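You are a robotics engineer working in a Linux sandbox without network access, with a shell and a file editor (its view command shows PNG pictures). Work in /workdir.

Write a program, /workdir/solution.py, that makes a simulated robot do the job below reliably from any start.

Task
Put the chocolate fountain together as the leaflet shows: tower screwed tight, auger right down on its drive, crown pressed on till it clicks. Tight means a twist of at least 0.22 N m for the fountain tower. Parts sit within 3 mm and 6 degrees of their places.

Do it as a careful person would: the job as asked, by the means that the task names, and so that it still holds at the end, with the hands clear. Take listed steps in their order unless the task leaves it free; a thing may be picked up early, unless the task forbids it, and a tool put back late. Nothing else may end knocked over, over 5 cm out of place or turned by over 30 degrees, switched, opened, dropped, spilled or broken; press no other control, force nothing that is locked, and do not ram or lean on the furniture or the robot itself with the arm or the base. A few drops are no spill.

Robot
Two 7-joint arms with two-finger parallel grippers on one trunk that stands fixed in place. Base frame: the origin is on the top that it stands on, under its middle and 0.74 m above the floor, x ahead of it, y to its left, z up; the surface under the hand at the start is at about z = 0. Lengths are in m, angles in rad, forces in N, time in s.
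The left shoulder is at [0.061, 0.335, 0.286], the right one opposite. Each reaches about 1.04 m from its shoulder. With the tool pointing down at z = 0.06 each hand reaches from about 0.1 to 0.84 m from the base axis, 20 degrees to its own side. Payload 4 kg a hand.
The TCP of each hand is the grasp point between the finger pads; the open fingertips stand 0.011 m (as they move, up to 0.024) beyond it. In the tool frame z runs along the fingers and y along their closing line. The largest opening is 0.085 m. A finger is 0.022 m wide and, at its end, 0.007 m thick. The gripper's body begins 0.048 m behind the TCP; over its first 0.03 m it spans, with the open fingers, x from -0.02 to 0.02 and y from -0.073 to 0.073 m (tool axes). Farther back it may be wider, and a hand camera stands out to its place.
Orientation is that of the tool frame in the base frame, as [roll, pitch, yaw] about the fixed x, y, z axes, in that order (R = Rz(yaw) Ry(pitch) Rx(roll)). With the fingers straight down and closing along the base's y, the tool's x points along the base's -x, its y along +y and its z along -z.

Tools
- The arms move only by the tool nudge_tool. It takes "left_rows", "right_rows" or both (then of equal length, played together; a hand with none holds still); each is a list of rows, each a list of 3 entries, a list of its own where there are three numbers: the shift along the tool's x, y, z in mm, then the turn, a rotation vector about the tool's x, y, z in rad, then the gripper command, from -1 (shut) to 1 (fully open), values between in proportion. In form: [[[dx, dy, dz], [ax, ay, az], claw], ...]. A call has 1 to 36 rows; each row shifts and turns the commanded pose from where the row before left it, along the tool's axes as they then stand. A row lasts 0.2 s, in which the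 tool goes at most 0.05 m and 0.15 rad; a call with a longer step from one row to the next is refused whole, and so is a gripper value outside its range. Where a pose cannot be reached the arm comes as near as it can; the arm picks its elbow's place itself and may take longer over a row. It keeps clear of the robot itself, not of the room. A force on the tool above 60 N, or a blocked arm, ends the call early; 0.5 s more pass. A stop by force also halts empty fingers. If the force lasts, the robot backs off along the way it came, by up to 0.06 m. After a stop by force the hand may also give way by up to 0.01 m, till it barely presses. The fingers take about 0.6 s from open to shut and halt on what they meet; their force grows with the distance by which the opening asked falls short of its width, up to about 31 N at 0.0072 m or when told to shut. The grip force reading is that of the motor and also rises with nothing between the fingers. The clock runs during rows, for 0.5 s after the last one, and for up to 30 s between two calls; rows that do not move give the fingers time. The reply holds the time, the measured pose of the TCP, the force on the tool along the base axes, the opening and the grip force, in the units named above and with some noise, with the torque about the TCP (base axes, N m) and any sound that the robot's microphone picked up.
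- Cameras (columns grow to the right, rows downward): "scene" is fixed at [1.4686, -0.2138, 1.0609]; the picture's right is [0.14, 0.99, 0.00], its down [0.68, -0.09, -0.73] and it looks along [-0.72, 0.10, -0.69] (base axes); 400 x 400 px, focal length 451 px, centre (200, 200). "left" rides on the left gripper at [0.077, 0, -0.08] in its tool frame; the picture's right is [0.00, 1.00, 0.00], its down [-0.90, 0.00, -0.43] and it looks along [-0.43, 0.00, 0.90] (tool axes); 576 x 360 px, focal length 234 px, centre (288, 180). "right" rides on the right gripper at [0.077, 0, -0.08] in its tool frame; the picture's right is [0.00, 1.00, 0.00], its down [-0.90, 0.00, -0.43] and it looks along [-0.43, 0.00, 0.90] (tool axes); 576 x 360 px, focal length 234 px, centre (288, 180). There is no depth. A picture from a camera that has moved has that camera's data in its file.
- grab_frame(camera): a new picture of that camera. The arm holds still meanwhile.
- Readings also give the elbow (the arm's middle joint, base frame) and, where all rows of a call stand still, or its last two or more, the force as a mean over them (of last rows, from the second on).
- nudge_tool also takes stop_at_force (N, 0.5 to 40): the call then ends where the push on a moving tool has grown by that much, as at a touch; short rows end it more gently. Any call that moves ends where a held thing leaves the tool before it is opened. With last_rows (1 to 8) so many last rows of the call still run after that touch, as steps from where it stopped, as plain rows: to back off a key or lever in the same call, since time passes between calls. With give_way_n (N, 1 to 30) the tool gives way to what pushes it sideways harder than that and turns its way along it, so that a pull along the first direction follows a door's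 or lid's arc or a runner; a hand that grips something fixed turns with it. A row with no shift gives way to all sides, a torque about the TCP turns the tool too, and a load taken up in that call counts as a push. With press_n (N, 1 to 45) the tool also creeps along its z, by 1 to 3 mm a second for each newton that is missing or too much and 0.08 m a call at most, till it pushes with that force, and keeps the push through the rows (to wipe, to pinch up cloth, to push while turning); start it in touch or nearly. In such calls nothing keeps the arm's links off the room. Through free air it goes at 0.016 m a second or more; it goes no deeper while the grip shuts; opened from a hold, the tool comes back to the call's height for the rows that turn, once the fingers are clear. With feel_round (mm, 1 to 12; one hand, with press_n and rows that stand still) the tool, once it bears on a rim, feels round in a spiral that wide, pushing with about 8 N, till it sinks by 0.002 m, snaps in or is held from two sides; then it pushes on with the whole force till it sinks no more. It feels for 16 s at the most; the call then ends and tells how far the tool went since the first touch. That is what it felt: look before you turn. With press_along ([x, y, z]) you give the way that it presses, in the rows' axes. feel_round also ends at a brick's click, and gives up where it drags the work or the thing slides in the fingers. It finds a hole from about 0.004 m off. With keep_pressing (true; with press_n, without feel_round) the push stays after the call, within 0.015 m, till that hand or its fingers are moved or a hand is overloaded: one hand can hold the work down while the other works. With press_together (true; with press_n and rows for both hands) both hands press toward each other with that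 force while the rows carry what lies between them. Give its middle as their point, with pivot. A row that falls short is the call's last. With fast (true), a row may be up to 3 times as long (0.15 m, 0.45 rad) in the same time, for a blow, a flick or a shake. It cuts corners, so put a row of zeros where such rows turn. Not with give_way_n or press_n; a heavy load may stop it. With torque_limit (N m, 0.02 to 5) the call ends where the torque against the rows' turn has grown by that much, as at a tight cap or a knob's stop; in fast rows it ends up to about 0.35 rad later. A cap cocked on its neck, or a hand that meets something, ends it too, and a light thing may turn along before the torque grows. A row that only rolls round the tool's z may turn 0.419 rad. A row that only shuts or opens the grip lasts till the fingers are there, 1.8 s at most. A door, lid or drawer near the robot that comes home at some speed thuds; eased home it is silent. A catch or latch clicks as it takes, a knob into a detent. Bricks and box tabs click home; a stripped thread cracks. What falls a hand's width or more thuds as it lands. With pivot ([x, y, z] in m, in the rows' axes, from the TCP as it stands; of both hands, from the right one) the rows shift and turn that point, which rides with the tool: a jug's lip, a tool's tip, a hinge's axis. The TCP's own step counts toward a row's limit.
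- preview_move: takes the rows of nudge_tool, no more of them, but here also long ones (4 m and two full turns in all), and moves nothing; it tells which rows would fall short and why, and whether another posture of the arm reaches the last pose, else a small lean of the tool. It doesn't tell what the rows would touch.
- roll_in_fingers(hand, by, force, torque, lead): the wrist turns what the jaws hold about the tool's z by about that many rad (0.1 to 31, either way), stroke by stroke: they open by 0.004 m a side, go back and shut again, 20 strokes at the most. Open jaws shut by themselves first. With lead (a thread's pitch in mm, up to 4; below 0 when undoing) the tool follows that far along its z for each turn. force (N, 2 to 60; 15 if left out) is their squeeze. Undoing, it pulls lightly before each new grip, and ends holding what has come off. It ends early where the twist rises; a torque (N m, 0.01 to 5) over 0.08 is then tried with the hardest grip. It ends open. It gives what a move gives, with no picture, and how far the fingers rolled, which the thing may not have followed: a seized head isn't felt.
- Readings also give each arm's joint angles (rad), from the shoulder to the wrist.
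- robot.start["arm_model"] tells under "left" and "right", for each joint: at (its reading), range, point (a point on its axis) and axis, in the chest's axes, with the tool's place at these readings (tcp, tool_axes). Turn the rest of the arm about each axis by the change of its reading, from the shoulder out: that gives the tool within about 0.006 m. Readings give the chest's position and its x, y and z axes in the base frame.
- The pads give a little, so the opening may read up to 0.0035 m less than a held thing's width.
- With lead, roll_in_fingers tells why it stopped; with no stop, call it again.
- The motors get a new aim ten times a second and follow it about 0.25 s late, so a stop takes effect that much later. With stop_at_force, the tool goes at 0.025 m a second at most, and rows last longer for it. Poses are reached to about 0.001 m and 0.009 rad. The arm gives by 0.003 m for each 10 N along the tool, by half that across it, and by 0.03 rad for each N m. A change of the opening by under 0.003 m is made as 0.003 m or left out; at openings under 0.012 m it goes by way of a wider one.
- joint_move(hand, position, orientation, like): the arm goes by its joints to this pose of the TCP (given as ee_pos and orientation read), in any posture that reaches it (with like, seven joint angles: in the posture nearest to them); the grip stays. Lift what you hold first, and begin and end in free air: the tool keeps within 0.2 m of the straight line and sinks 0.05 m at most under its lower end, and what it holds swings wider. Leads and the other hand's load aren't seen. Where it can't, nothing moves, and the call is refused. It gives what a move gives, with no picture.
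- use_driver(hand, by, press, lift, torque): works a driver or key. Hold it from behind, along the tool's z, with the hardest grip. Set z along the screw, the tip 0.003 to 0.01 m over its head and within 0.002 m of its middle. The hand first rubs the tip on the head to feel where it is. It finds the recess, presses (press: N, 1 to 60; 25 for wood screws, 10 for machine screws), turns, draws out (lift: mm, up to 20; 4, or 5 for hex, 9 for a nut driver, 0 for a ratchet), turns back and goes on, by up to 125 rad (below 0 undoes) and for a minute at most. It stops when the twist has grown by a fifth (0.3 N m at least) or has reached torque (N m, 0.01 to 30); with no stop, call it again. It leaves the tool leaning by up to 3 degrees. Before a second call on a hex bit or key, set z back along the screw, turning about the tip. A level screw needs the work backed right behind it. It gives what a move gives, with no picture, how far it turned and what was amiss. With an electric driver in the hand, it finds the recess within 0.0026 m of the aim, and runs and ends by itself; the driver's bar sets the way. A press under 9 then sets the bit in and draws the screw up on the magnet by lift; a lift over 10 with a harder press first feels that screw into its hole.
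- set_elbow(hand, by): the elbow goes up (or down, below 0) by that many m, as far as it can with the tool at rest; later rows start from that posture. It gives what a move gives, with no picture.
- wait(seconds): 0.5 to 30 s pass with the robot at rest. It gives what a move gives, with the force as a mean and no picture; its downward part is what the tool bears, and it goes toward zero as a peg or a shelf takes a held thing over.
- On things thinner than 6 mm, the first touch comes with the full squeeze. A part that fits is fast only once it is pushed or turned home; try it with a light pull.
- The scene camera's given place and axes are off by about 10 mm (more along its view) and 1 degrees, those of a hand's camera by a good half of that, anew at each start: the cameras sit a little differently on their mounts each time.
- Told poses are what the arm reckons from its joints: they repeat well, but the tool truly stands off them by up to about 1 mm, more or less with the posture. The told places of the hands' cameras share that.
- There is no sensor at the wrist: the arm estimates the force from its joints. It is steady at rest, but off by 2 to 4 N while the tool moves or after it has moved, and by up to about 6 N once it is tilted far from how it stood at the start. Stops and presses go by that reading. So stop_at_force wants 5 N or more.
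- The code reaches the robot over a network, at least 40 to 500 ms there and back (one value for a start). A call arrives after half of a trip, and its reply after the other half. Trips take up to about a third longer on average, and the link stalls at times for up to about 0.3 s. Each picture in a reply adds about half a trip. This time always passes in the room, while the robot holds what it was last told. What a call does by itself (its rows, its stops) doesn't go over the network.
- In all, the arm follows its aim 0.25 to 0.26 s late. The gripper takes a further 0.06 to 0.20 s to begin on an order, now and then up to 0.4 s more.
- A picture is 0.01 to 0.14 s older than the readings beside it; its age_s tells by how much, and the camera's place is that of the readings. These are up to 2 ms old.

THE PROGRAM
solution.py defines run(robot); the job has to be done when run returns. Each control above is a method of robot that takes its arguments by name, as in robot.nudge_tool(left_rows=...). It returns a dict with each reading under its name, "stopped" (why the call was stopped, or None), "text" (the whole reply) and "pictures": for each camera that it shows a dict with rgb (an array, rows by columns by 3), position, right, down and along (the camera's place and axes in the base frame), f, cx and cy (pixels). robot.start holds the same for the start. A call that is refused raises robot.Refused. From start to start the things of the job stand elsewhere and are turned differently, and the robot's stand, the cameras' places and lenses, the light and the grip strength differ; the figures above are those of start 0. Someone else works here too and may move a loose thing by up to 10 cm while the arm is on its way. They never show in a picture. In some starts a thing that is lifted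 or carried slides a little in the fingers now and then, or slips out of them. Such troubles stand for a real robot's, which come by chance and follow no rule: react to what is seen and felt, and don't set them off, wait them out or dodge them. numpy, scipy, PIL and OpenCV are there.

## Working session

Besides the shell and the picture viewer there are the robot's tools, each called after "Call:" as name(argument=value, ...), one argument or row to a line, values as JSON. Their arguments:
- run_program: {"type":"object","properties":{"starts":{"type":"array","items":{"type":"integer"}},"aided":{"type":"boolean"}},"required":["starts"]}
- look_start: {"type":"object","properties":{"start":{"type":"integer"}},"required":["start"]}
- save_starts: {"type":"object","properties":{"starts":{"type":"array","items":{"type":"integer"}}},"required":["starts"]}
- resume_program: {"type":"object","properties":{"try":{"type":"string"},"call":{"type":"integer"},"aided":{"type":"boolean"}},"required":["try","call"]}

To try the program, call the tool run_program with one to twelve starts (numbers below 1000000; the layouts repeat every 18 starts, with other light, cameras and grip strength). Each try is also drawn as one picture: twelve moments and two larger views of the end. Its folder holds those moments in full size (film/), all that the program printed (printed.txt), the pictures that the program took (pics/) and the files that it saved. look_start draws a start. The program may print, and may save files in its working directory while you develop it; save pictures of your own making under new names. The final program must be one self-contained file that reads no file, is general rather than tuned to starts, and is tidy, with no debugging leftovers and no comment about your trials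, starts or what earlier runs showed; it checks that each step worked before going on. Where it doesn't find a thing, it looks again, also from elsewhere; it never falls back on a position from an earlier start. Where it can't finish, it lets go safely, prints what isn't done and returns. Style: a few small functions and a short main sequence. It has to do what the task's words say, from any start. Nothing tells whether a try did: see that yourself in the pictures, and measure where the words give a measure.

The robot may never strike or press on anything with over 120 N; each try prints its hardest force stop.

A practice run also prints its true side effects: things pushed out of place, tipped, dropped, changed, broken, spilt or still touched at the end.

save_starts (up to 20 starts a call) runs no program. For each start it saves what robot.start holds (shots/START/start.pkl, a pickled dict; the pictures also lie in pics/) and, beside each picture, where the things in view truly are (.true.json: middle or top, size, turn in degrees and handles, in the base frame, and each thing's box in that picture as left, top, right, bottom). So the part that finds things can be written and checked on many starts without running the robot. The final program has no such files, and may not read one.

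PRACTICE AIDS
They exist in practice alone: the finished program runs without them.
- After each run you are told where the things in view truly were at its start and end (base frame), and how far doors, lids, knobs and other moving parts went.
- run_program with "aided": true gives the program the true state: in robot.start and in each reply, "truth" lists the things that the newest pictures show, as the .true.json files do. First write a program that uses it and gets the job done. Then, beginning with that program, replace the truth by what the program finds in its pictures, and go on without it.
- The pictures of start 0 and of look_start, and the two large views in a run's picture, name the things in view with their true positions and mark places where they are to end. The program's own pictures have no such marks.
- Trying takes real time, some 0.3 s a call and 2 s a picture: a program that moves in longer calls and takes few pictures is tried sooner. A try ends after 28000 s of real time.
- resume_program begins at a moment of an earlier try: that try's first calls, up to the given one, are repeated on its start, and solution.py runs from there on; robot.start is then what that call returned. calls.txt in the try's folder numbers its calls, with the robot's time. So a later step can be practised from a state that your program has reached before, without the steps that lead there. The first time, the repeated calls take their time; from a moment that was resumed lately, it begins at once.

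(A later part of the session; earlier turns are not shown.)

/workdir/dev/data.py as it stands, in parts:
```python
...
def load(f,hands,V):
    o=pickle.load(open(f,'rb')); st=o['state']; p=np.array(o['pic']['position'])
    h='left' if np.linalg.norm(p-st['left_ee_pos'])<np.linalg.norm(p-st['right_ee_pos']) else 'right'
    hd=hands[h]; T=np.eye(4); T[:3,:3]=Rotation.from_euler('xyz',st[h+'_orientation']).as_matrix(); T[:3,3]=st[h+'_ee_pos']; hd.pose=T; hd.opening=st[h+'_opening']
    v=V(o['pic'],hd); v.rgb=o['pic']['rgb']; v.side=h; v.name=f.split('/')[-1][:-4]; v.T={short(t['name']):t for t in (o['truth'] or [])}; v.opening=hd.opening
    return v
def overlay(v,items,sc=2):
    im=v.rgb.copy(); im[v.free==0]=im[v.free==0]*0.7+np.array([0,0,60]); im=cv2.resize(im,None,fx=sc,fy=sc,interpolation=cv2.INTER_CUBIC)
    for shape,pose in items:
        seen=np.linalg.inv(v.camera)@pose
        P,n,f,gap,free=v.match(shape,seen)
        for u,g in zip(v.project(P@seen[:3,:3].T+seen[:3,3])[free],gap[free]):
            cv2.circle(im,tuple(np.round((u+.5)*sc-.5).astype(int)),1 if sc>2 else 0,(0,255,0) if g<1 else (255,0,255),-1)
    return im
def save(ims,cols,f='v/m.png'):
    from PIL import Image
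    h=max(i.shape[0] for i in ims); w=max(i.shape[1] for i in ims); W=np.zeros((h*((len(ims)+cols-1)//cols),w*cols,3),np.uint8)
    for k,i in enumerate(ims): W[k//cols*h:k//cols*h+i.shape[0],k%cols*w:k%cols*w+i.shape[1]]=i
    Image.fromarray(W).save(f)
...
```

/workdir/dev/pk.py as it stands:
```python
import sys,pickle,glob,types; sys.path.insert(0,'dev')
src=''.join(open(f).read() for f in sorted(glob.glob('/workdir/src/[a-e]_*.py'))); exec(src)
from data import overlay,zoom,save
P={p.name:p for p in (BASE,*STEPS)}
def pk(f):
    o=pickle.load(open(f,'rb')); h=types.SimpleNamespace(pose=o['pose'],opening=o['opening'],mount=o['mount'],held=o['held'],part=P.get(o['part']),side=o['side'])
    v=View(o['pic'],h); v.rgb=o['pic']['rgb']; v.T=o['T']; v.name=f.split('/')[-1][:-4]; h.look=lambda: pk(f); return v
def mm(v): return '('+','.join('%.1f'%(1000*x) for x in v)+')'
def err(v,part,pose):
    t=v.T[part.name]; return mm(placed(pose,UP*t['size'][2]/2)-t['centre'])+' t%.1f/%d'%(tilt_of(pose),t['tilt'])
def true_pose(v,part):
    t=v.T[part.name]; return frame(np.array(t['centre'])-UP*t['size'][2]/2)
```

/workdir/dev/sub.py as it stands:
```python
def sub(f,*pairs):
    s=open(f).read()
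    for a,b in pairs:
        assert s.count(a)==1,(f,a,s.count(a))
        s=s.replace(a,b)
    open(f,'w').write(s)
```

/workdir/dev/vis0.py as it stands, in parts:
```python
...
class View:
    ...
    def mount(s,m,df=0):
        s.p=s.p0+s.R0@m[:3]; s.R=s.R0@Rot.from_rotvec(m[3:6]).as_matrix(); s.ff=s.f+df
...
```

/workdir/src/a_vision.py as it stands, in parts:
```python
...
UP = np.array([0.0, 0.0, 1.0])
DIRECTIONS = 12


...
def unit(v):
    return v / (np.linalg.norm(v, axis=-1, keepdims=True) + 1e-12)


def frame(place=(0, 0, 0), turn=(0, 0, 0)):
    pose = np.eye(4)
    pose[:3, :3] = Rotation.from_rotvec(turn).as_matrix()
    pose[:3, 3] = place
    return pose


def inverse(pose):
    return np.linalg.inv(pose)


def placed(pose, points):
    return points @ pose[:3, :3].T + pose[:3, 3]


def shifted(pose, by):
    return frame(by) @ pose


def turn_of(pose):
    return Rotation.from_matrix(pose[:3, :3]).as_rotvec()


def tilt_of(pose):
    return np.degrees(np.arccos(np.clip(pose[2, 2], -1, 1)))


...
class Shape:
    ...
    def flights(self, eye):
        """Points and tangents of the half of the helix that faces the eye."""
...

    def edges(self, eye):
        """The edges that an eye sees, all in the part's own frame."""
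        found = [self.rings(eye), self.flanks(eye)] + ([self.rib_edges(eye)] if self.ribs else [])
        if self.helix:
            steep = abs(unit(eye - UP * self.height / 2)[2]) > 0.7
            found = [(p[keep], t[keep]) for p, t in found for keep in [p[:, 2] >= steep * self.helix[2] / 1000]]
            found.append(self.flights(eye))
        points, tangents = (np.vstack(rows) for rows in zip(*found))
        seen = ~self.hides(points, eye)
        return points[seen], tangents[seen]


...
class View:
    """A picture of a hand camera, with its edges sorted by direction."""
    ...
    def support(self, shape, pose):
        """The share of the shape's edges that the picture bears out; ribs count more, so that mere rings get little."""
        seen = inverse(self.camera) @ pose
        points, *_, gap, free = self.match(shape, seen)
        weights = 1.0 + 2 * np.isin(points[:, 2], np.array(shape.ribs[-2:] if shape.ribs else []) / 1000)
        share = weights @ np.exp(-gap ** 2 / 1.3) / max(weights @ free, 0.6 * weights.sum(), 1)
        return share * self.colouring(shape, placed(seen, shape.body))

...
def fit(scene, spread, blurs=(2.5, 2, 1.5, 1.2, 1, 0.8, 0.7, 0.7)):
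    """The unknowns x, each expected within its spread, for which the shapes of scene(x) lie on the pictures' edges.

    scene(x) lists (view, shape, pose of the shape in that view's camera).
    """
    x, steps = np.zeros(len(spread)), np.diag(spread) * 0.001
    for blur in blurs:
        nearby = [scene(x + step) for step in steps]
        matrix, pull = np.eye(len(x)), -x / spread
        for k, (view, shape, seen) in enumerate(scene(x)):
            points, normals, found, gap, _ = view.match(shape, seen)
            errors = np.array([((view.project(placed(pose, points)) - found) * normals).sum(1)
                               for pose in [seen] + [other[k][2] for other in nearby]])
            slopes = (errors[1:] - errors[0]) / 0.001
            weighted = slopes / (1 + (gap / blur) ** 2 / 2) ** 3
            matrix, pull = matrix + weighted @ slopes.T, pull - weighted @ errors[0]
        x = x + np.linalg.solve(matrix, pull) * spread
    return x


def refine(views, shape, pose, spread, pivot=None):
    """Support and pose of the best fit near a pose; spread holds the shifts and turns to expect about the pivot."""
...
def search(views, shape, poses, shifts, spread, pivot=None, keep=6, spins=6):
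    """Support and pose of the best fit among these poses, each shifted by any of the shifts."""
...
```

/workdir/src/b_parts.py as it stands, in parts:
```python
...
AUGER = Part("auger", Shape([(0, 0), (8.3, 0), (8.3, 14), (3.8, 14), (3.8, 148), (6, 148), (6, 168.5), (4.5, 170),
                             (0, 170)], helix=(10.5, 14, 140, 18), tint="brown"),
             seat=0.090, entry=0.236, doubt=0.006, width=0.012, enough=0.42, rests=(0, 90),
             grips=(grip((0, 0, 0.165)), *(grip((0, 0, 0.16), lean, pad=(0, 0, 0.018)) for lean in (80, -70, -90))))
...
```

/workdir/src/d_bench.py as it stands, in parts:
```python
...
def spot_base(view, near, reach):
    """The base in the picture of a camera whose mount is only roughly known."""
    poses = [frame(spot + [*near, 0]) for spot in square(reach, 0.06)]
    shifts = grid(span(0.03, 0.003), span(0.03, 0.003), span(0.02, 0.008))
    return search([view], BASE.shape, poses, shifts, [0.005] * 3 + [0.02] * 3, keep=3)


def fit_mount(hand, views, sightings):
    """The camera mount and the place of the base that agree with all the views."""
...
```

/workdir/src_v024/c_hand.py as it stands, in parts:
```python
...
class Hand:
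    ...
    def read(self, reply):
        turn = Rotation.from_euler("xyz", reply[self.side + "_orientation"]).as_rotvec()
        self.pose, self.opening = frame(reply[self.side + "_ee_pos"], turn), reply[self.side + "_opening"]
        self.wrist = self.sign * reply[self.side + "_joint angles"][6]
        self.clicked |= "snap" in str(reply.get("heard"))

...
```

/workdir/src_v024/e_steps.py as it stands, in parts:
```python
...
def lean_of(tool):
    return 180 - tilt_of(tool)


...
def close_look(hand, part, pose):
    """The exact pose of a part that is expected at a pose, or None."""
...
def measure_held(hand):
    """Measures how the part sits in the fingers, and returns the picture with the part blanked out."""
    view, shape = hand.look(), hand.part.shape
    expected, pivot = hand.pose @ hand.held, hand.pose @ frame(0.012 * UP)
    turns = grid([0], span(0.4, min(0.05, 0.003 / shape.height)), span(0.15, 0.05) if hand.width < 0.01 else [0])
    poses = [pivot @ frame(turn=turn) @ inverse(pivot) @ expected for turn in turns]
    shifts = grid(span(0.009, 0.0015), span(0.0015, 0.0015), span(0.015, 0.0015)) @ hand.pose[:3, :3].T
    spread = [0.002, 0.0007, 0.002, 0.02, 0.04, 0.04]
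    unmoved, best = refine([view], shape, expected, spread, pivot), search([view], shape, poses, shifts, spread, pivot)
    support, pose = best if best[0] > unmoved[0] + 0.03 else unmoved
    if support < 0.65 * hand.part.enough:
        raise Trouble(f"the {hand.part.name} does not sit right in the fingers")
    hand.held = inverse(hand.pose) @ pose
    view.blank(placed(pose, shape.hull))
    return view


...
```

```bash
cd /workdir; p=runs/026_start1016/pics; ls $p | grep png | tr '\n' ' ' | cut -c1-560; echo; for f in $p/1[89]*json $p/2[0-2]*json runs/026_start1019/pics/2[0-4]*json; do echo $f $(cut -c1-45 $f); done
```

```text
000_left.png 000_right.png 000_scene.png 012_left.png 014_left.png 018_left.png 022_left.png 026_left.png 029_left.png 034_left.png 042_right.png 044_right.png 048_right.png 052_right.png 056_right.png 059_right.png 063_right.png 066_right.png 074_left.png 076_left.png 091_right.png 093_right.png 101_right.png 108_right.png 110_right.png 117_right.png 124_right.png 131_right.png 133_right.png 140_right.png 144_right.png 199_right.png 205_right.png 207_right.png 213_right.png 216_right.png 227_right.png 229_right.png 240_right.png 242_right.png 259_left.p

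runs/026_start1016/pics/199_right.json {"position": [0.5289, -0.004, 0.4002], "right
runs/026_start1016/pics/205_right.json {"position": [0.1522, 0.1837, 0.3207], "right
runs/026_start1016/pics/207_right.json {"position": [0.1499, 0.1843, 0.3206], "right
runs/026_start1016/pics/213_right.json {"position": [0.4116, 0.0524, 0.3958], "right
runs/026_start1016/pics/216_right.json {"position": [0.5228, 0.0143, 0.4994], "right
runs/026_start1016/pics/227_right.json {"position": [0.5892, -0.079, 0.3941], "right
runs/026_start1016/pics/229_right.json {"position": [0.5224, 0.0162, 0.4928], "right
runs/026_start1019/pics/203_right.json {"position": [0.1797, 0.2279, 0.318], "right"
runs/026_start1019/pics/205_right.json {"position": [0.1756, 0.2304, 0.3207], "right
runs/026_start1019/pics/211_right.json {"position": [0.4349, 0.0981, 0.3959], "right
runs/026_start1019/pics/214_right.json {"position": [0.5276, 0.0296, 0.4929], "right
runs/026_start1019/pics/225_right.json {"position": [0.4402, 0.0831, 0.3781], "right
runs/026_start1019/pics/227_right.json {"position": [0.5314, 0.0333, 0.4799], "right
runs/026_start1019/pics/236_right.json {"position": [0.5403, -0.0857, 0.3711], "righ
runs/026_start1019/pics/239_right.json {"position": [0.5227, 0.0094, 0.4926], "right
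runs/026_start1019/pics/247_right.json {"position": [0.4383, -0.0251, 0.427], "right
```

```bash
cd /workdir; cat > dev/raw.py <<'E'
# offline views from the pics/ folder of an untraced run; needs shots/START/start.pkl
exec(open('/workdir/dev/pk.py').read())
import json
from PIL import Image
class Raw:
    def __init__(s, run):
        s.dir='runs/%s/pics/'%run; st=pickle.load(open('shots/%s/start.pkl'%run.split('start')[1],'rb')); s.cam={}; s.mount={}
        for side in ('left','right'):
            tool=frame(st[side+'_ee_pos'],Rotation.from_euler('xyz',st[side+'_orientation']).as_rotvec()); s.cam[side]=inverse(tool)@s.told(st['pictures'][side]); s.mount[side]=np.eye(4)
    def told(s,p):
        c=frame(p['position']); c[:3,:3]=Rotation.from_matrix(np.column_stack([p['right'],p['down'],p['along']])).as_matrix(); return c
    def names(s,side): return [int(f.split('/')[-1][:3]) for f in sorted(glob.glob(s.dir+'*_%s.png'%side))]
    def view(s,n,opening=0.085,side='right',hand=None):
        p=json.load(open(s.dir+'%03d_%s.json'%(n,side))); p['rgb']=np.array(Image.open(s.dir+'%03d_%s.png'%(n,side)).convert('RGB'))
        h=hand or types.SimpleNamespace(mount=s.mount[side],side=side,part=None,held=None); h.pose=s.told(p)@inverse(s.cam[side]); h.opening=opening
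        v=View(p,h); v.rgb=p['rgb']; v.name=str(n); h.look=lambda: s.view(n,opening,side,h); return v
    def calibrate(s,ns,near,side='right'):
        h=types.SimpleNamespace(mount=np.eye(4),side=side); vs=[s.view(n,0.085,side,h) for n in ns]
        base=fit_mount(h,vs,[spot_base(v,near,0)[1] for v in vs]); s.mount[side]=h.mount; return base
E
cat > /tmp/t2.py <<'E'
exec(open('dev/raw.py').read())
for run,cal,near,cl,hs in (('026_start1019',(49,52,56,59,63,66),(.46,-.022),205,(211,214,225,227,236,239)),('026_start1016',(48,52,56,59,63,66),(.47,-.053),207,(213,216,227,229,240,242))):
    R=Raw(run); b=R.calibrate(cal,near); print(run,mm(b[:3,3]),mm(R.mount['right'][:3,3]),mm(turn_of(R.mount['right'])))
    pickle.dump(R.mount,open('/tmp/%s.mount'%run,'wb'))
    v=R.view(cl,0.034); st=np.array([.117,.179 if '19' in run else .117,.008]); seen=close_look(v.hand,AUGER,frame(st)); print('close',mm(seen[:3,3]),tilt_of(seen))
    h=v.hand; tool=shifted(h.pose,-0.035*UP)@frame(0.02*UP); h.part=AUGER; h.width=.012; h.held=inverse(tool)@seen; print('held',mm(h.held[:3,3]))
    tiles=[]
    for n in hs:
        v=R.view(n,0.012,hand=h)
        try: measure_held(h)
        except Trouble as e: print(e)
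        pose=h.pose@h.held
        print(n,'tool',mm(h.pose[:3,3]),'lean %.1f'%lean_of(h.pose),'held',mm(h.held[:3,3]),'ax',mm(h.held[:3,2]/10),'top',mm(placed(h.held,UP*.17)),'foot',mm(pose[:3,3]),'sup %.2f'%v.support(AUGER.shape,pose))
        pickle.dump(h.held,open('/tmp/%s_%d.held'%(run,n),'wb'))
E
python /tmp/t2.py; sed -n 1,60p dev/data.py | grep -A14 "def overlay\|def zoom\|def save" | head -60
```

```text
026_start1019 (459.7,-21.2,0.0) (4.9,-4.0,8.0) (4.1,3.3,5.4)
close (116.9,180.9,8.0) 0.00010543326773494075
held (1.1,0.3,177.8)
211 tool (373.0,52.5,315.4) lean 0.3 held (-0.4,1.6,176.0) ax (0.7,-0.6,-100.0) top (0.8,0.6,6.0) foot (374.6,51.4,139.4) sup 0.63
214 tool (463.9,-16.5,414.2) lean 1.1 held (-0.9,1.5,175.5) ax (1.2,-0.6,-100.0) top (1.1,0.5,5.5) foot (460.6,-18.6,238.7) sup 0.61
225 tool (377.0,43.2,295.6) lean 1.9 held (22.4,-4.3,168.4) ax (-13.9,2.7,-99.0) top (-1.2,0.2,0.1) foot (397.0,63.4,128.0) sup 0.35
227 tool (456.6,-14.8,412.9) lean 9.0 held (-22.5,-8.0,182.3) ax (16.5,4.4,-98.5) top (5.5,-0.6,14.8) foot (409.9,-36.1,236.4) sup 0.32
236 tool (472.5,-121.7,290.5) lean 1.2 held (-81.5,-5.5,149.8) ax (53.7,3.9,-84.3) top (9.8,1.1,6.6) foot (399.9,-156.1,140.0) sup 0.50
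239 tool (460.8,-22.2,405.7) lean 5.4 held (-101.0,-5.9,128.8) ax (69.3,4.7,-71.9) top (16.8,2.0,6.5) foot (379.5,-57.7,268.0) sup 0.39
026_start1016 (469.4,-53.5,0.0) (5.0,1.2,3.4) (-2.3,-2.8,-2.3)
close (115.6,116.3,8.0) 3.920857287535752e-05
held (0.7,-1.3,177.5)
213 tool (364.7,-10.0,316.2) lean 0.2 held (-0.2,1.0,179.4) ax (0.7,-0.7,-100.0) top (1.0,-0.2,9.4) foot (365.0,-11.3,136.8) sup 0.50
216 tool (474.3,-48.7,421.3) lean 1.5 held (-2.6,0.5,161.9) ax (-2.0,-0.7,-100.0) top (-6.1,-0.7,-8.0) foot (469.1,-52.7,259.5) sup 0.48
227 tool (541.1,-141.7,315.5) lean 1.1 held (1.4,-0.0,154.0) ax (-0.7,-0.4,-100.0) top (0.2,-0.7,-16.0) foot (539.2,-141.8,161.6) sup 0.53
229 tool (473.3,-48.6,416.6) lean 2.7 held (-0.2,-0.0,154.5) ax (0.1,-0.4,-100.0) top (-0.0,-0.8,-15.5) foot (468.8,-54.5,262.3) sup 0.57
240 tool (521.7,-143.7,294.7) lean 0.5 held (-2.8,-0.7,155.5) ax (1.9,0.0,-100.0) top (0.4,-0.7,-14.5) foot (519.0,-144.0,139.2) sup 0.45
242 tool (472.3,-53.1,411.6) lean 1.6 held (-30.5,0.4,158.2) ax (16.1,-0.4,-98.7) top (-3.2,-0.3,-9.6) foot (456.7,-78.2,253.2) sup 0.34
def overlay(v,items,sc=2):
    im=v.rgb.copy(); im[v.free==0]=im[v.free==0]*0.7+np.array([0,0,60]); im=cv2.resize(im,None,fx=sc,fy=sc,interpolation=cv2.INTER_CUBIC)
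    for shape,pose in items:
        seen=np.linalg.inv(v.camera)@pose
        P,n,f,gap,free=v.match(shape,seen)
        for u,g in zip(v.project(P@seen[:3,:3].T+seen[:3,3])[free],gap[free]):
            cv2.circle(im,tuple(np.round((u+.5)*sc-.5).astype(int)),1 if sc>2 else 0,(0,255,0) if g<1 else (255,0,255),-1)
    return im
def save(ims,cols,f='v/m.png'):
    from PIL import Image
    h=max(i.shape[0] for i in ims); w=max(i.shape[1] for i in ims); W=np.zeros((h*((len(ims)+cols-1)//cols),w*cols,3),np.uint8)
    for k,i in enumerate(ims): W[k//cols*h:k//cols*h+i.shape[0],k%cols*w:k%cols*w+i.shape[1]]=i
    Image.fromarray(W).save(f)
def zoom(v,items,size=430,pad=1.15):
    shape,pose=items[0]; seen=np.linalg.inv(v.camera)@pose; P=v.outline(shape,seen)[0]; u=v.project(P@seen[:3,:3].T+seen[:3,3]); u=np.clip(u,0,[575,359])
    c=(u.max(0)+u.min(0))/2; h=max(12,(u.max(0)-u.min(0)).max()/2*pad); s=size/2/h
    M=np.array([[s,0,size/2-s*c[0]],[0,s,size/2-s*c[1]]]); im=v.rgb.copy(); im[v.free==0]=im[v.free==0]*0.7+np.array([0,0,60]); im=cv2.warpAffine(im,M,(size,size),flags=cv2.INTER_CUBIC)
    for shape,pose in items:
        seen=np.linalg.inv(v.camera)@pose; P,n,f,gap,free=v.match(shape,seen)
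        for u,g in zip(v.project(P@seen[:3,:3].T+seen[:3,3])[free],gap[free]): cv2.circle(im,tuple(np.round(M@[*u,1]).astype(int)),1,(0,255,0) if g<1 else (255,0,255),-1)
    cv2.putText(im,v.name,(3,14),0,0.5,(255,255,0)); return im
```

```bash
cd /workdir; for r in runs/019* runs/02[0-4]*; do awk -v r=$(basename $r) '/choose_grip auger/{on=1} /install auger DONE/{on=0} on && /measure_held|lower|on_fountain auger|TROUBLE/{ if ($2=="measure_held") s=s" | "$3" "$5" "$NF; else if ($2=="lower") s=s" | L "$3" "$4; else if ($2=="on_fountain") s=s" | F "$4; else s=s" | TR"} END{print r s}' $r/log.txt | sed -e 's/ \[[0-9.]*s\]//g' -e 's/_start/_/' | cut -c1-230; done
```

```text
019_11 | (-0.2,-0.4,175.9) ERR(-4.0,-1.9,-7.2) | (0.4,-0.5,175.2) ERR(-3.8,-0.8,-5.9) | L True (458.9,-19.4,85.6) | F (460.4,-18.1,89.4)
019_12 | (-1.9,-0.1,178.0) ERR(-0.6,1.1,-1.2) | (-0.8,0.2,177.4) ERR(0.3,1.9,0.7) | L True (476.5,-27.9,90.0) | F (478.3,-25.9,93.8)
019_14 | (-1.6,-0.0,175.6) ERR(-1.0,0.2,0.6) | (-1.2,0.2,175.7) ERR(-0.6,0.7,0.6) | L True (373.7,-92.6,90.9) | F (373.5,-90.7,91.9)
019_17 | (-1.9,-1.0,181.6) ERR(-2.7,-0.9,-3.7) | (-2.9,-0.8,181.3) ERR(-3.0,-1.3,-2.5) | L True (485.5,-58.7,86.6) | F (486.4,-57.8,88.6)
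019_6 | (-1.7,-0.3,164.2) ERR(0.4,-0.3,13.9) | (-0.6,-0.2,179.7) ERR(0.3,-0.0,-0.7) | L True (457.5,-91.9,88.8) | F (459.7,-91.6,94.0)
019_9 | TR | (-153.9,0.6,54.3) ERR(-1.1,-1.6,-1.6) | (-154.9,0.1,53.9) ERR(-0.6,-1.0,-2.3) | (-154.4,0.4,53.7) ERR(-1.2,-0.6,-2.9) | (-154.5,-0.1,53.9) ERR(-1.1,-0.1,-3.7) | L True (417.0,-91.8,86.8) | F (417.1,-92.0,88.3)
020_108 | (-3.5,0.6,178.8) ERR(-0.8,1.0,-1.4) | (-3.9,0.5,179.2) ERR(-0.3,0.4,-2.0) | L True (433.7,-93.3,88.1) | F (433.3,-92.6,89.2)
020_109 | (-3.2,-0.0,177.9) ERR(0.5,-0.3,0.2) | (-2.7,0.1,177.6) ERR(-0.1,-0.4,0.6) | L True (502.7,-40.2,90.5) | F (502.9,-39.4,90.2)
020_110 | (-4.0,-0.7,181.0) ERR(-2.4,-2.2,-3.6) | (-3.2,-0.4,180.0) ERR(-1.6,-1.5,-3.1) | L True (388.1,-141.2,87.7) | F (388.6,-141.0,90.1)
020_111 | TR | (161.2,0.8,19.3) ERR(-0.7,0.5,-0.3) | (161.4,1.1,19.8) ERR(0.7,-0.0,-1.2) | L True (454.4,-92.9,89.4) | F (456.5,-91.3,92.6)
020_112 | (-2.8,-0.4,182.2) ERR(-2.0,-2.4,-5.3) | (-1.9,-0.2,181.2) ERR(-1.4,-1.3,-3.8) | L True (445.0,-87.5,88.5) | F (446.2,-86.9,88.4)
020_113 | (-1.4,0.7,167.5) ERR(0.1,-0.4,8.5) | (2.7,0.5,176.9) ERR(0.2,1.7,-0.4) | L False (445.0,-85.3,233.0) | (-2.5,0.7,178.0) ERR(0.7,0.3,-3.9) | (-2.1,0.4,175.7) ERR(0.6,0.2,-1.9) | L True (441.9,-89.3,88.7) | F (445.3,-85.6,
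020_115 | (-1.5,0.1,181.5) ERR(0.0,-1.5,-3.5) | (-1.5,-0.3,180.1) ERR(0.0,-2.1,-2.9) | L True (496.6,-39.2,87.3) | F (497.1,-38.5,89.4)
020_116 | (-2.2,0.7,185.3) ERR(-2.6,-4.0,-8.1) | (-0.2,-0.0,179.6) ERR(-0.7,-0.2,-2.7) | L True (470.9,-53.7,91.6) | F (471.7,-51.8,90.1)
020_118 | (-2.8,-0.1,180.5) ERR(-0.4,-0.7,-2.6) | (-3.0,-0.4,179.8) ERR(-0.4,-1.1,-1.7) | L True (457.0,-38.0,88.1) | F (455.4,-39.9,86.8)
020_121 | (-0.9,-0.6,181.2) ERR(-1.0,-1.1,-5.1) | (-1.2,-0.2,179.7) ERR(-0.6,-1.1,-3.5) | L True (427.9,-98.6,87.0) | F (428.0,-98.5,86.2)
020_123 | (-0.0,0.1,176.3) ERR(0.7,0.5,0.6) | (-1.7,0.0,174.2) ERR(0.4,-0.1,3.1) | L True (486.2,-67.2,93.0) | F (488.1,-65.9,93.9)
020_124 | (-1.6,-1.7,178.8) ERR(-0.9,-1.2,-2.0) | (-1.4,-1.7,178.1) ERR(-0.3,-0.9,-1.1) | L True (493.5,-38.4,88.6) | F (495.3,-37.6,90.6)
021_113
022_113
023_130 | (-1.8,0.4,175.7) ERR(1.1,0.4,1.0) | (-1.5,0.3,175.7) ERR(1.2,1.0,0.9) | L True (447.0,-86.8,90.9) | F (447.2,-87.3,89.8)
023_133 | (-1.2,-1.3,179.4) ERR(-0.5,0.8,-1.8) | (-2.2,-1.6,179.2) ERR(-0.7,0.1,-1.3) | L True (494.9,-37.3,88.9) | F (496.0,-37.2,88.8)
024_144 | (-2.3,-0.1,178.2) ERR(-1.3,-0.5,-1.6) | (-1.6,0.3,178.2) ERR(-1.5,-0.0,-1.9) | L True (432.3,-92.9,88.2) | F (432.3,-92.6,89.7)
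024_145 | (-3.2,0.3,182.3) ERR(-1.9,-2.5,-5.3) | (-2.0,0.7,179.0) ERR(-0.7,-1.2,-2.4) | L True (503.9,-37.9,88.2) | F (503.0,-39.1,89.2)
024_150 | (-1.5,0.5,179.9) ERR(-1.2,-1.4,-2.7) | (-3.7,1.1,178.0) ERR(-1.5,-1.6,-1.2) | L False (465.5,-97.2,231.9) | (-3.5,-0.5,177.2) ERR(-1.9,-1.5,-2.6) | (-4.7,0.4,177.1) ERR(-1.8,-1.8,-3.7) | L True (463.6,-99.1,87.0) | F (46
024_152 | (-1.4,-0.2,179.1) ERR(-0.6,-1.0,-2.2) | (-0.8,-0.4,179.1) ERR(-1.0,-0.9,-2.2) | L True (469.4,-51.7,87.9) | F (469.7,-51.3,91.0)
024_155 | (-0.5,-2.0,176.6) ERR(-3.3,-0.9,-8.1) | (-1.4,-1.8,170.3) ERR(-1.5,0.2,-1.1) | L True (459.3,-20.6,90.5) | F (460.7,-21.4,88.2)
024_159 | (-2.2,-0.2,180.7) ERR(-1.7,-2.4,-4.5) | (-0.9,-0.3,175.9) ERR(0.2,0.6,0.5) | L True (487.3,-65.0,90.4) | F (488.8,-64.6,92.8)
```

```bash
cd /workdir; python - <<'E'
import re,glob,numpy as np
# true slides in the fingers: change of the part's middle in the tool frame between consecutive fresh truths
import pickle
from scipy.spatial.transform import Rotation
for f in sorted(glob.glob('runs/019*/log.txt')+glob.glob('runs/02[0-4]*/log.txt')):
    d=f[:-7]; last=None; out=[]
    for p in sorted(glob.glob(d+'p*.pkl')):
        o=pickle.load(open(p,'rb'))
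        if not o['part'] or o['part'] not in o['T']: last=None; continue
        t=o['T'][o['part']]; true=np.linalg.inv(o['pose'])@np.r_[t['centre'],1]; exp=o['held']@np.r_[0,0,t['size'][2]/2,1]
        if last is None: ref=exp
        else: ref=last
        dd=1000*(true-ref)[:3]; last=true
        if np.abs(dd).max()>3.5: out.append('%s %s'%(o['part'][:5],np.round(dd).astype(int).tolist()))
    if out: print(d[5:],out)
E
```

```text
019_start11/ ['auger [4, 0, -8]']
019_start12/ ['basin [-6, 1, 0]']
019_start14/ ['basin [-2, 0, 5]']
019_start6/ ['basin [0, -1, 7]']
019_start9/ ['basin [6, 3, 3]', 'auger [5, -1, 1]', 'crown [0, 0, -7]']
020_start108/ ['basin [9, 0, 2]', 'basin [-2, -5, 16]', 'basin [-7, 1, 1]']
020_start109/ ['basin [4, -1, 16]', 'tower [-1, 1, 4]']
020_start110/ ['basin [-8, 0, 0]']
020_start111/ ['basin [8, 0, 1]']
020_start112/ ['basin [-2, -50, 58]', 'basin [10, 0, 1]', 'tower [0, 1, 4]']
020_start113/ ['basin [8, 1, 0]']
020_start116/ ['basin [5, 0, 0]']
020_start118/ ['basin [9, 2, 0]']
020_start121/ ['basin [-7, 1, 1]']
020_start123/ ['basin [5, 1, -1]']
021_start113/ ['crown [2, -1, 6]']
022_start113/ ['crown [0, 1, 7]']
023_start130/ ['basin [-7, 1, -1]']
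024_start144/ ['basin [9, 1, 1]', 'mediu [0, -1, -5]', 'mediu [-20, -31, -36]']
024_start145/ ['small [-18, -23, -28]']
024_start150/ ['basin [4, 1, 0]', 'basin [-1, -1, 7]', 'large [-23, -38, -46]']
024_start152/ ['large [-1, -20, 14]', 'large [-4, -3, 4]', 'large [-21, -38, -45]']
024_start155/ ['auger [3, 2, -8]', 'mediu [1, 0, -4]', 'mediu [-20, -31, -29]']
024_start159/ ['basin [6, 3, -1]']
```

```bash
cd /workdir; grep -n "choose_grip auger" -A32 runs/024_start150/log.txt | cut -d: -f2- | sed -e 's/^[0-9]*-//' -e 's/ \[[0-9.]*s\]//' -e 's/q1=.*el0...//' | cut -c1-230; cat > /tmp/t3.py <<'E'
exec(open('dev/raw.py').read())
ims=[]
def crop(v,pose):
    g=(255*(v.rgb/255.)**0.55).astype(np.uint8); v.rgb=g
    im=overlay(v,[(AUGER.shape,pose)] if pose is not None else [],4); return im[4*105:4*295,4*250:4*320]
for run,ns in (('026_start1019',(211,214)),('026_start1016',(213,216))):
    R=Raw(run); R.mount=pickle.load(open('/tmp/%s.mount'%run,'rb'))
    for n in ns:
        v=R.view(n,0.012); ims+=[crop(v,None)]; v=R.view(n,0.012); ims+=[crop(v,v.hand.pose@pickle.load(open('/tmp/%s_%d.held'%(run,n),'rb')))]
save(ims[:2]+ims[2:4]+ims[6:8],6,'/tmp/m.png')
E
python /tmp/t3.py
```

```text
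 295 choose_grip auger right lean 0 x-head 56
 298   #155 r 1 (464.0,-98.0,321.5) op34.4       
 301   #156 r 12 (117.1,115.8,322.0) op34.4       
 15}   
 305 look p158
 305 close_look (115.7,115.8,8.0) t0.0 ERR(-1.3,-1.2,-0.0) tt0 0.54 0.51 0.50
 8}   
 310   #160 r 1 (115.1,116.0,185.3) op11.5       
 311   #161 r 2 (115.3,115.7,215.5) op11.5      rel[0, 0, 93] t0 z38  
 315   #163 r 15 (370.8,-35.0,315.2) op11.5      rel[1, 1, 92] t1 z138  
 315 look p164
 315 measure_held (-1.5,0.5,179.9) ax(0.4,-0.4,-100.0) ERR(-1.2,-1.4,-2.7) tt1 0.51 0.50 0.54
 315 track_fountain moved 0.6 (463.4,-98.4) ERR(-0.6,-0.4,-0.5) tt0 0.50 0.54 0.67
 321   #165 r 10 (465.0,-97.7,434.8) op11.5      rel[1, 1, 92] t0 z258  
 321 look p166
 321 measure_held (-3.7,1.1,178.0) ax(2.6,-0.8,-100.0) ERR(-1.5,-1.6,-1.2) tt0 0.54 0.67 0.46
 324   #167 r 1 (462.2,-98.8,430.0) op11.5      rel[1, 0, 92] t1 z253  
 6}  rel[1, 1, 92] t1 z241  
 6}  rel[2, 0, 92] t1 z236 STOP stopped in row 3 (right hand): the force on the tool changed by as much as was asked; the commanded pose now lies on the 
 8, 'feel_round': 4}  rel[0, 0, 90] t1 z236  
 8, 'feel_round': 4}  rel[0, 0, 89] t1 z236  
 360 lower False (465.5,-97.2,231.9) t0.3
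 15}  rel[0, 0, 89] t1 z255  
 365   #174 r 10 (526.6,-206.4,334.6) op11.5      rel[0, 0, 90] t1 z160  
 365 look p175
 365 measure_held (-3.5,-0.5,177.2) ax(1.6,0.2,-100.0) ERR(-1.9,-1.5,-2.6) tt1 0.67 0.46 0.47
 365 track_fountain moved 0.6 (463.9,-98.7) ERR(-0.1,-0.7,-0.5) tt0 0.46 0.47 0.64
 370   #176 r 10 (464.0,-98.0,433.5) op11.5      rel[0, 0, 89] t0 z259  
 370 look p177
 370 measure_held (-4.7,0.4,177.1) ax(2.1,-0.3,-100.0) ERR(-1.8,-1.8,-3.7) tt0 0.47 0.64 0.46
 374   #178 r 1 (465.4,-98.2,427.8) op11.5      rel[0, 0, 89] t0 z254  
 6}  rel[0, 0, 89] t0 z244  
 6}  rel[-1, 0, 89] t1 z90  
```

View /tmp/m.png

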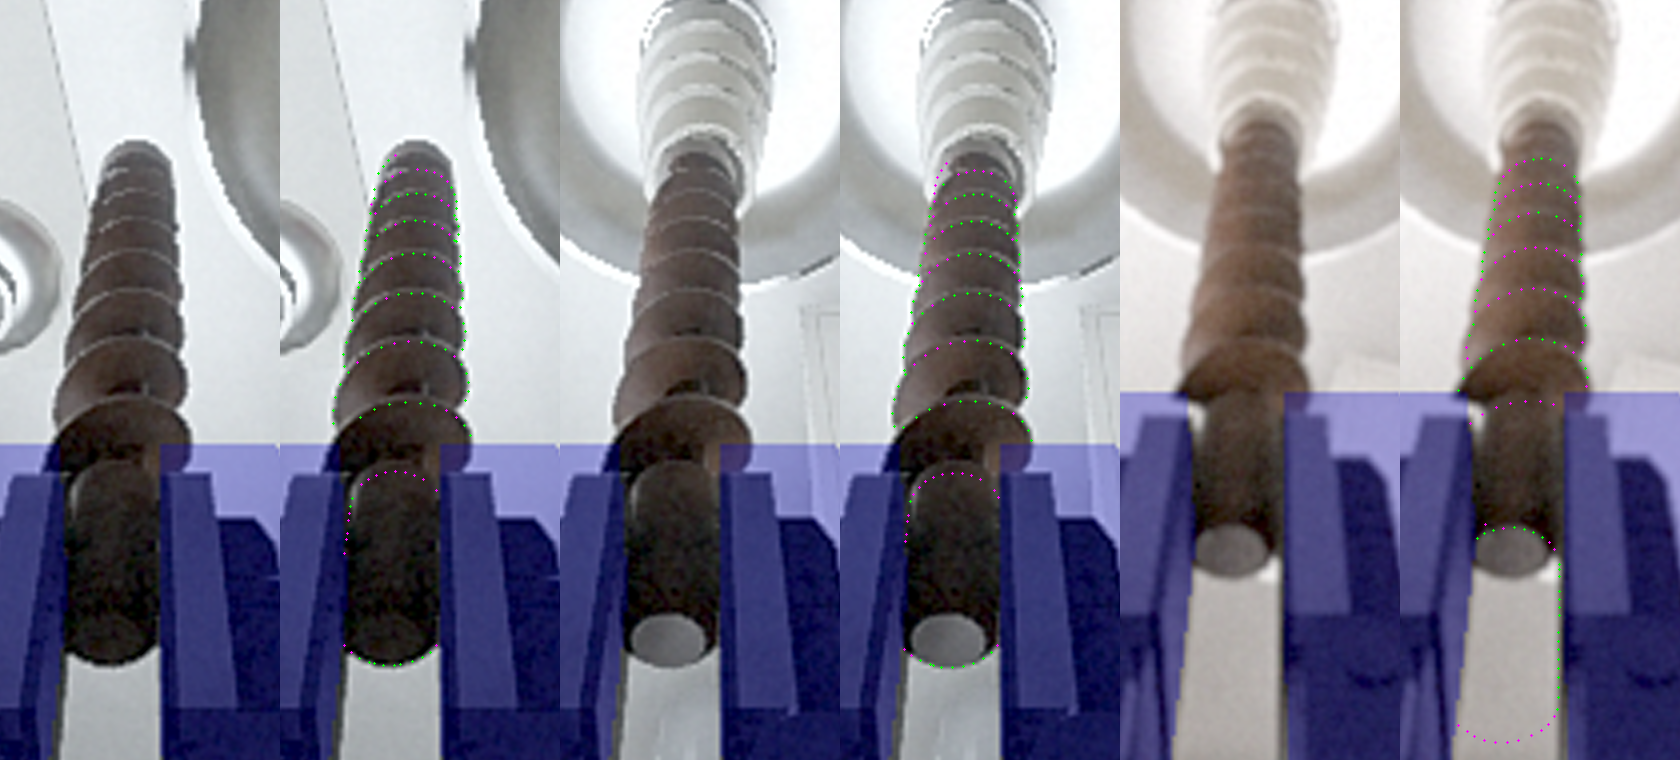

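```bash
cd /workdir; grep -h "feel_round" -A1 runs/019*/log.txt runs/02[0-5]*/log.txt | grep -v "^--" | sed -e 's/q1=.*el0...//' -e 's/F\[.*feel_round.: 4}//' | cut -c1-130; cat > dev/augset.py <<'E'
exec(open('/workdir/dev/raw.py').read())
import re
def sets():
    out=[]
    for d in sorted(glob.glob('runs/019*/')+glob.glob('runs/02[034]*/')):
        ps=re.findall(r'look (p\d+).*\n *\d+ measure_held',open(d+'log.txt').read()); seq=[]
        for p in ps:
            o=pickle.load(open(d+p+'.pkl','rb'))
            if o['part']=='auger': seq.append(d+p+'.pkl')
        if seq: out.append(seq)
    return out
def evaluate(S,verbose=True):
    E=[]
    for seq in S:
        held=None; line=seq[0][5:18]
        for f in seq:
            v=pk(f); h=v.hand; h.width=.012; h.look=lambda v=v: v
            if held is not None: h.held=held
            try: measure_held(h)
            except Trouble: line+=' FAIL'; continue
            held=h.held; t=v.T['auger']; e=1000*(placed(held,UP*.085)-placed(inverse(h.pose),np.array(t['centre']))); E.append(e)
            v=pk(f); line+=' | %5.1f %4.1f %5.1f ax%4.1f,%4.1f s%.2f'%(*e,*(100*held[:2,2]),v.support(AUGER.shape,h.pose@held))
        if verbose: print(line,flush=True)
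    E=np.array(E); print('mean',E.mean(0).round(2),'sd',E.std(0).round(2),'max',np.abs(E).max(0).round(1),len(E))
E
cat > /tmp/t4.py <<'E'
exec(open('dev/augset.py').read())
import time; t=time.time(); evaluate(sets(),False); print(time.time()-t)
E
python /tmp/t4.py
```

```text
 404   #167 r 4 (460.9,-19.7,260.7) op12.0 g41    rel[1, 2, 84] t2 z91  
 404 lower True (458.9,-19.4,85.6) t0.3 [0.1s]
 584   #251 l 4 (462.6,-12.3,224.2) op40.3 g41    rel[-14, 0, 16] t0 z190 STOP stopped in row 4 (left hand): it sank and bears aga
 584 lower True (460.2,-21.5,189.5) t0.4 [0.0s]
 489   #225 l 4 (419.0,-83.2,154.6) op53.6 g34    rel[-18, -1, 18] t0 z112 STOP stopped in row 4 (left hand): it sank and bears ag
 489 lower True (416.7,-92.6,110.9) t0.8 [0.0s]
 445   #216 l 4 (437.2,-84.2,155.3) op52.9 g20    rel[-18, 0, 19] t0 z112 STOP stopped in row 4 (left hand): it sank and bears aga
 445 lower True (433.4,-92.8,110.4) t1.2 [0.0s]
 433   #204 l 4 (503.4,-30.9,155.1) op53.6 g30    rel[-19, 1, 17] t0 z112 STOP stopped in row 4 (left hand): it sank and bears aga
 433 lower True (502.4,-40.9,111.2) t1.0 [0.0s]
 848   #347 l 4 (448.1,-78.8,225.4) op39.9 g25    rel[-16, 0, 15] t0 z190 STOP stopped in row 4 (left hand): it sank and bears aga
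 848 lower True (447.1,-87.8,190.3) t0.4 [0.0s]
 318   #163 r 4 (444.9,-86.1,410.9) op11.6 g28    rel[-1, 0, 90] t2 z235  
 335   #164 r 4 (445.1,-86.0,409.9) op11.6 g28    rel[-2, 0, 89] t2 z235  
 335 lower False (445.0,-85.3,233.0) t0.5 [0.1s]
 404   #188 l 4 (471.7,-45.2,155.2) op52.8 g36    rel[-19, 0, 18] t0 z112 STOP stopped in row 4 (left hand): it sank and bears aga
 404 lower True (470.1,-54.3,110.3) t0.4 [0.0s]
 764   #276 l 4 (459.0,-29.6,225.9) op39.1 g29    rel[-16, 1, 17] t0 z190  
 764 lower True (457.8,-39.5,191.1) t0.6 [0.1s]
 404   #200 l 4 (430.4,-91.4,155.8) op54.4 g37    rel[-19, -1, 18] t0 z112 STOP stopped in row 4 (left hand): it sank and bears ag
 404 lower True (428.4,-99.9,111.8) t0.4 [0.0s]
 402   #207 l 4 (489.8,-57.5,153.5) op52.8 g22    rel[-17, 1, 18] t0 z112  
 402 lower True (488.0,-66.7,110.2) t0.3 [0.1s]
 438   #228 l 4 (489.0,-58.3,190.0) op47.1 g24    rel[-16, 1, 15] t0 z153 STOP stopped in row 4 (left hand): it sank and bears aga
 438 lower True (487.7,-67.0,151.6) t1.3 [0.0s]
 386   #189 l 4 (494.5,-30.6,154.3) op54.4 g30    rel[-19, 0, 16] t0 z112  
 386 lower True (492.5,-40.3,110.7) t0.2 [0.1s]
 630   #243 l 4 (449.4,-80.8,156.0) op53.1 g36    rel[-20, 0, 17] t0 z112 STOP stopped in row 4 (left hand): it sank and bears aga
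 630 lower True (446.8,-89.3,112.6) t0.4 [0.0s]
 808   #377 l 4 (436.4,-86.2,225.2) op40.0 g43    rel[-15, 0, 16] t1 z190  
 808 lower True (435.0,-94.5,190.3) t0.1 [0.1s]
 438   #188 l 4 (502.4,-29.9,152.0) op52.8 g23    rel[-16, 0, 15] t0 z112  
 438 lower True (501.1,-39.3,108.7) t0.1 [0.1s]
 344   #170 r 4 (464.1,-98.6,411.2) op11.5 g25    rel[0, 0, 90] t1 z236  
 360   #171 r 4 (464.2,-98.2,409.9) op11.5 g25    rel[0, 0, 89] t1 z236  
 360 lower False (465.5,-97.2,231.9) t0.3 [0.1s]
 578   #271 l 4 (466.3,-91.5,191.5) op46.0 g23    rel[-17, 1, 14] t0 z153 STOP stopped in row 4 (left hand): it sank and bears aga
 578 lower True (464.3,-98.8,153.0) t0.0 [0.0s]
 407   #197 l 4 (488.0,-56.8,155.2) op52.8 g32    rel[-19, 1, 18] t0 z112 STOP stopped in row 4 (left hand): it sank and bears aga
 407 lower True (487.6,-66.0,112.6) t0.1 [0.0s]
mean [-1.05 -0.2   1.7 ] sd [1.53 0.71 3.32] max [ 4.7  2.  13.9] 58
142.74016904830933
```

```bash
cd /workdir; cp -r src src_v026; python - <<'E'
exec(open('dev/sub.py').read())
sub('src/a_vision.py',
('''            steep = abs(unit(eye - UP * self.height / 2)[2]) > 0.7
            found = [(p[keep], t[keep]) for p, t in found for keep in [p[:, 2] >= steep * self.helix[2] / 1000]]
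            found.append(self.flights(eye))
''','''            covered = self.helix[2] / 1000 * (abs(unit(eye - UP * self.height / 2)[2]) > 0.7)
            found = [(p[keep], t[keep]) for p, t in found for keep in [(p[:, 2] >= covered) | (p[:, 2] == 0)]]
            found.append(self.flights(eye))
'''),
('''    def edges(self, eye):
''','''    def weights(self, points):
        """Ribs tell a part from mere rings, and its ends tell one turn of a helix from the next: these count more."""
        if self.helix:
            return 1.0 + WEND * (np.abs(points[:, 2] - self.height / 2) > self.height / 2 - 0.002)
        return 1.0 + 2 * np.isin(points[:, 2], np.array(self.ribs[-2:] if self.ribs else []) / 1000)

    def edges(self, eye):
'''),
('''"""The share of the shape's edges that the picture bears out; ribs count more, so that mere rings get little."""''','''"""The share of the shape's edges that the picture bears out."""'''),
('''        weights = 1.0 + 2 * np.isin(points[:, 2], np.array(shape.ribs[-2:] if shape.ribs else []) / 1000)
''','''        weights = shape.weights(points)
'''),
('weighted = slopes / (1','weighted = slopes * (shape.weights(points) if shape.helix else 1) / (1'),
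('DIRECTIONS = 12','DIRECTIONS = 12\nWEND = 3'))
sub('src/e_steps.py',
('''    unmoved, best = refine([view], shape, expected, spread, pivot), search([view], shape, poses, shifts, spread, pivot)
''','''    unmoved = search([view], shape, [expected], np.zeros((1, 3)), spread, pivot, keep=3, spins=12)
    best = search([view], shape, poses, shifts, spread, pivot)
'''))
E
cat > /tmp/t4.py <<'E'
exec(open('dev/augset.py').read())
exec(sys.argv[1]); evaluate(sets(),len(sys.argv)>2)
E
export OMP_NUM_THREADS=1; python /tmp/t4.py "WEND=3" v > /tmp/o1 & python /tmp/t4.py "WEND=0" > /tmp/o2; wait; cat /tmp/o1 /tmp/o2
```

```text
019_start11/p |  -2.7 -1.4   6.5 ax-2.4,-0.3 s0.62 |  -3.2 -2.0   5.3 ax-0.6,-0.2 s0.47
019_start12/p |   2.1 -1.1   0.3 ax-0.8,-1.0 s0.67 |   1.5 -0.9  -1.5 ax 1.4,-1.3 s0.63
019_start14/p |   0.2 -1.0   0.3 ax-0.3,-0.5 s0.65 |  -0.7 -0.6   0.5 ax 1.3,-0.4 s0.59
019_start17/p |  -2.0 -1.5   3.6 ax-0.5,-0.2 s0.62 |  -3.1 -1.4   2.6 ax 1.3,-0.4 s0.61
019_start6/p1 |   1.2  0.6   2.4 ax-1.2,-0.1 s0.64 |  -0.3  0.2   1.0 ax 0.6, 0.1 s0.58
019_start9/p1 |   0.9  0.7  -1.8 ax97.5,-0.1 s0.64 |  -0.2  0.6  -1.6 ax97.6, 0.0 s0.66 |  -1.7  1.0  -0.6 ax97.7,-0.2 s0.55 |   2.3  1.1  -4.2 ax96.6,-0.1 s0.63
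020_start108/ |   0.9 -1.2   2.0 ax 0.7,-1.2 s0.73 |   1.3 -0.6   1.6 ax 0.6,-0.6 s0.55
020_start109/ |   0.4  0.5   1.5 ax-1.3, 0.5 s0.69 |   0.2 -0.0   0.8 ax-1.2, 0.3 s0.61
020_start110/ |   0.3 -0.6  -0.6 ax 0.3, 0.1 s0.68 |  -0.4 -0.5  -0.4 ax 2.1, 0.1 s0.63
020_start111/ |   0.9 -0.1  -0.2 ax-100.0,-0.0 s0.35 |   0.1  0.2   0.6 ax-100.0,-0.3 s0.33
020_start112/ |  -0.0 -0.7   2.3 ax-0.8,-0.1 s0.68 |  -0.5 -0.9   2.9 ax-0.8, 0.5 s0.61
020_start113/ |   0.7  0.5   1.9 ax-1.2,-0.7 s0.66 |   0.1 -0.7   1.3 ax-1.4,-0.6 s0.56 |   0.9  0.4   0.8 ax 1.4,-0.4 s0.66 |   0.5  0.4  -0.8 ax 4.0,-0.3 s0.56
020_start115/ |   1.2  0.8   0.1 ax-0.2, 0.4 s0.69 |  -0.5  1.1   0.2 ax 1.3, 0.3 s0.60
020_start116/ |  -0.3  0.1   2.4 ax-1.6,-1.1 s0.68 |  -1.2 -0.3   2.6 ax 0.4,-1.5 s0.62
020_start118/ |   0.5  0.4   1.7 ax-0.5, 0.2 s0.69 |  -0.1  0.8   0.1 ax 1.3, 0.4 s0.62
020_start121/ |   1.5 -0.2   1.2 ax-1.3,-0.3 s0.69 |   0.2  0.1   0.8 ax 0.5,-0.4 s0.62
020_start123/ |   0.9  0.2  -0.3 ax-0.8,-0.1 s0.72 |   0.0  0.3  -3.1 ax 1.9,-0.2 s0.70
020_start124/ |  -0.1  0.1   1.7 ax-1.1, 1.5 s0.75 |  -1.0  0.3   0.6 ax 1.2, 1.5 s0.65
023_start130/ |   1.0  0.7  -0.1 ax-0.1,-0.1 s0.70 |   1.0  0.5  -0.1 ax 0.7, 0.1 s0.54
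023_start133/ |   0.9 -0.8   2.4 ax-0.8, 0.2 s0.66 |  -0.5 -0.7   1.7 ax 1.3, 0.4 s0.60
024_start144/ |   0.2 -0.5   0.8 ax-0.8,-0.8 s0.70 |  -0.8 -1.0   1.4 ax 0.2,-0.5 s0.55
024_start145/ |   0.6 -0.2   1.2 ax-0.5,-0.4 s0.65 |  -0.2 -0.1   0.9 ax 1.3,-0.3 s0.53
024_start150/ |  -1.7  0.3   3.9 ax-1.2,-0.5 s0.64 |  -2.9  0.5   4.1 ax 0.2,-1.0 s0.59 |  -2.7 -0.2   4.5 ax-0.3, 0.6 s0.58 |  -2.8  0.2   4.5 ax 1.4,-0.2 s0.59
024_start152/ |  -1.0 -0.0   3.5 ax-1.0,-0.4 s0.66 |  -3.2 -0.3   4.2 ax 0.5,-0.7 s0.50
024_start155/ |  -1.2 -1.5   3.3 ax 0.1, 0.4 s0.65 |  -1.1 -1.0   1.5 ax 2.2, 0.1 s0.56
024_start159/ |  -0.8 -0.1   1.9 ax-0.6, 0.1 s0.68 |  -1.2 -0.1   1.5 ax 1.1, 0.1 s0.59
mean [-0.27 -0.17  1.3 ] sd [1.34 0.72 1.95] max [3.2 2.  6.5] 58
mean [-0.87 -0.18  2.  ] sd [1.47 0.71 2.09] max [5.2 2.  9.2] 58
```

```bash
cd /workdir; cat > /tmp/t5.py <<'E'
exec(open('dev/augset.py').read())
ims=[]
for f in ('024_start150/p164','024_start150/p166','024_start152','019_start17'):
    fs=[f'runs/{f}.pkl'] if '/' in f else [s for s in sets() if f in s[0]][0]
    for g in fs:
        v=pk(g); h=v.hand; h.width=.012; h.look=lambda v=v: v; measure_held(h); v=pk(g); v.rgb=(255*(v.rgb/255.)**0.55).astype(np.uint8)
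        ims.append(overlay(v,[(AUGER.shape,h.pose@h.held)],4)[4*95:4*295,4*255:4*320])
save(ims,6,'/tmp/m.png')
E
python /tmp/t5.py
```

```text
(no output)
```

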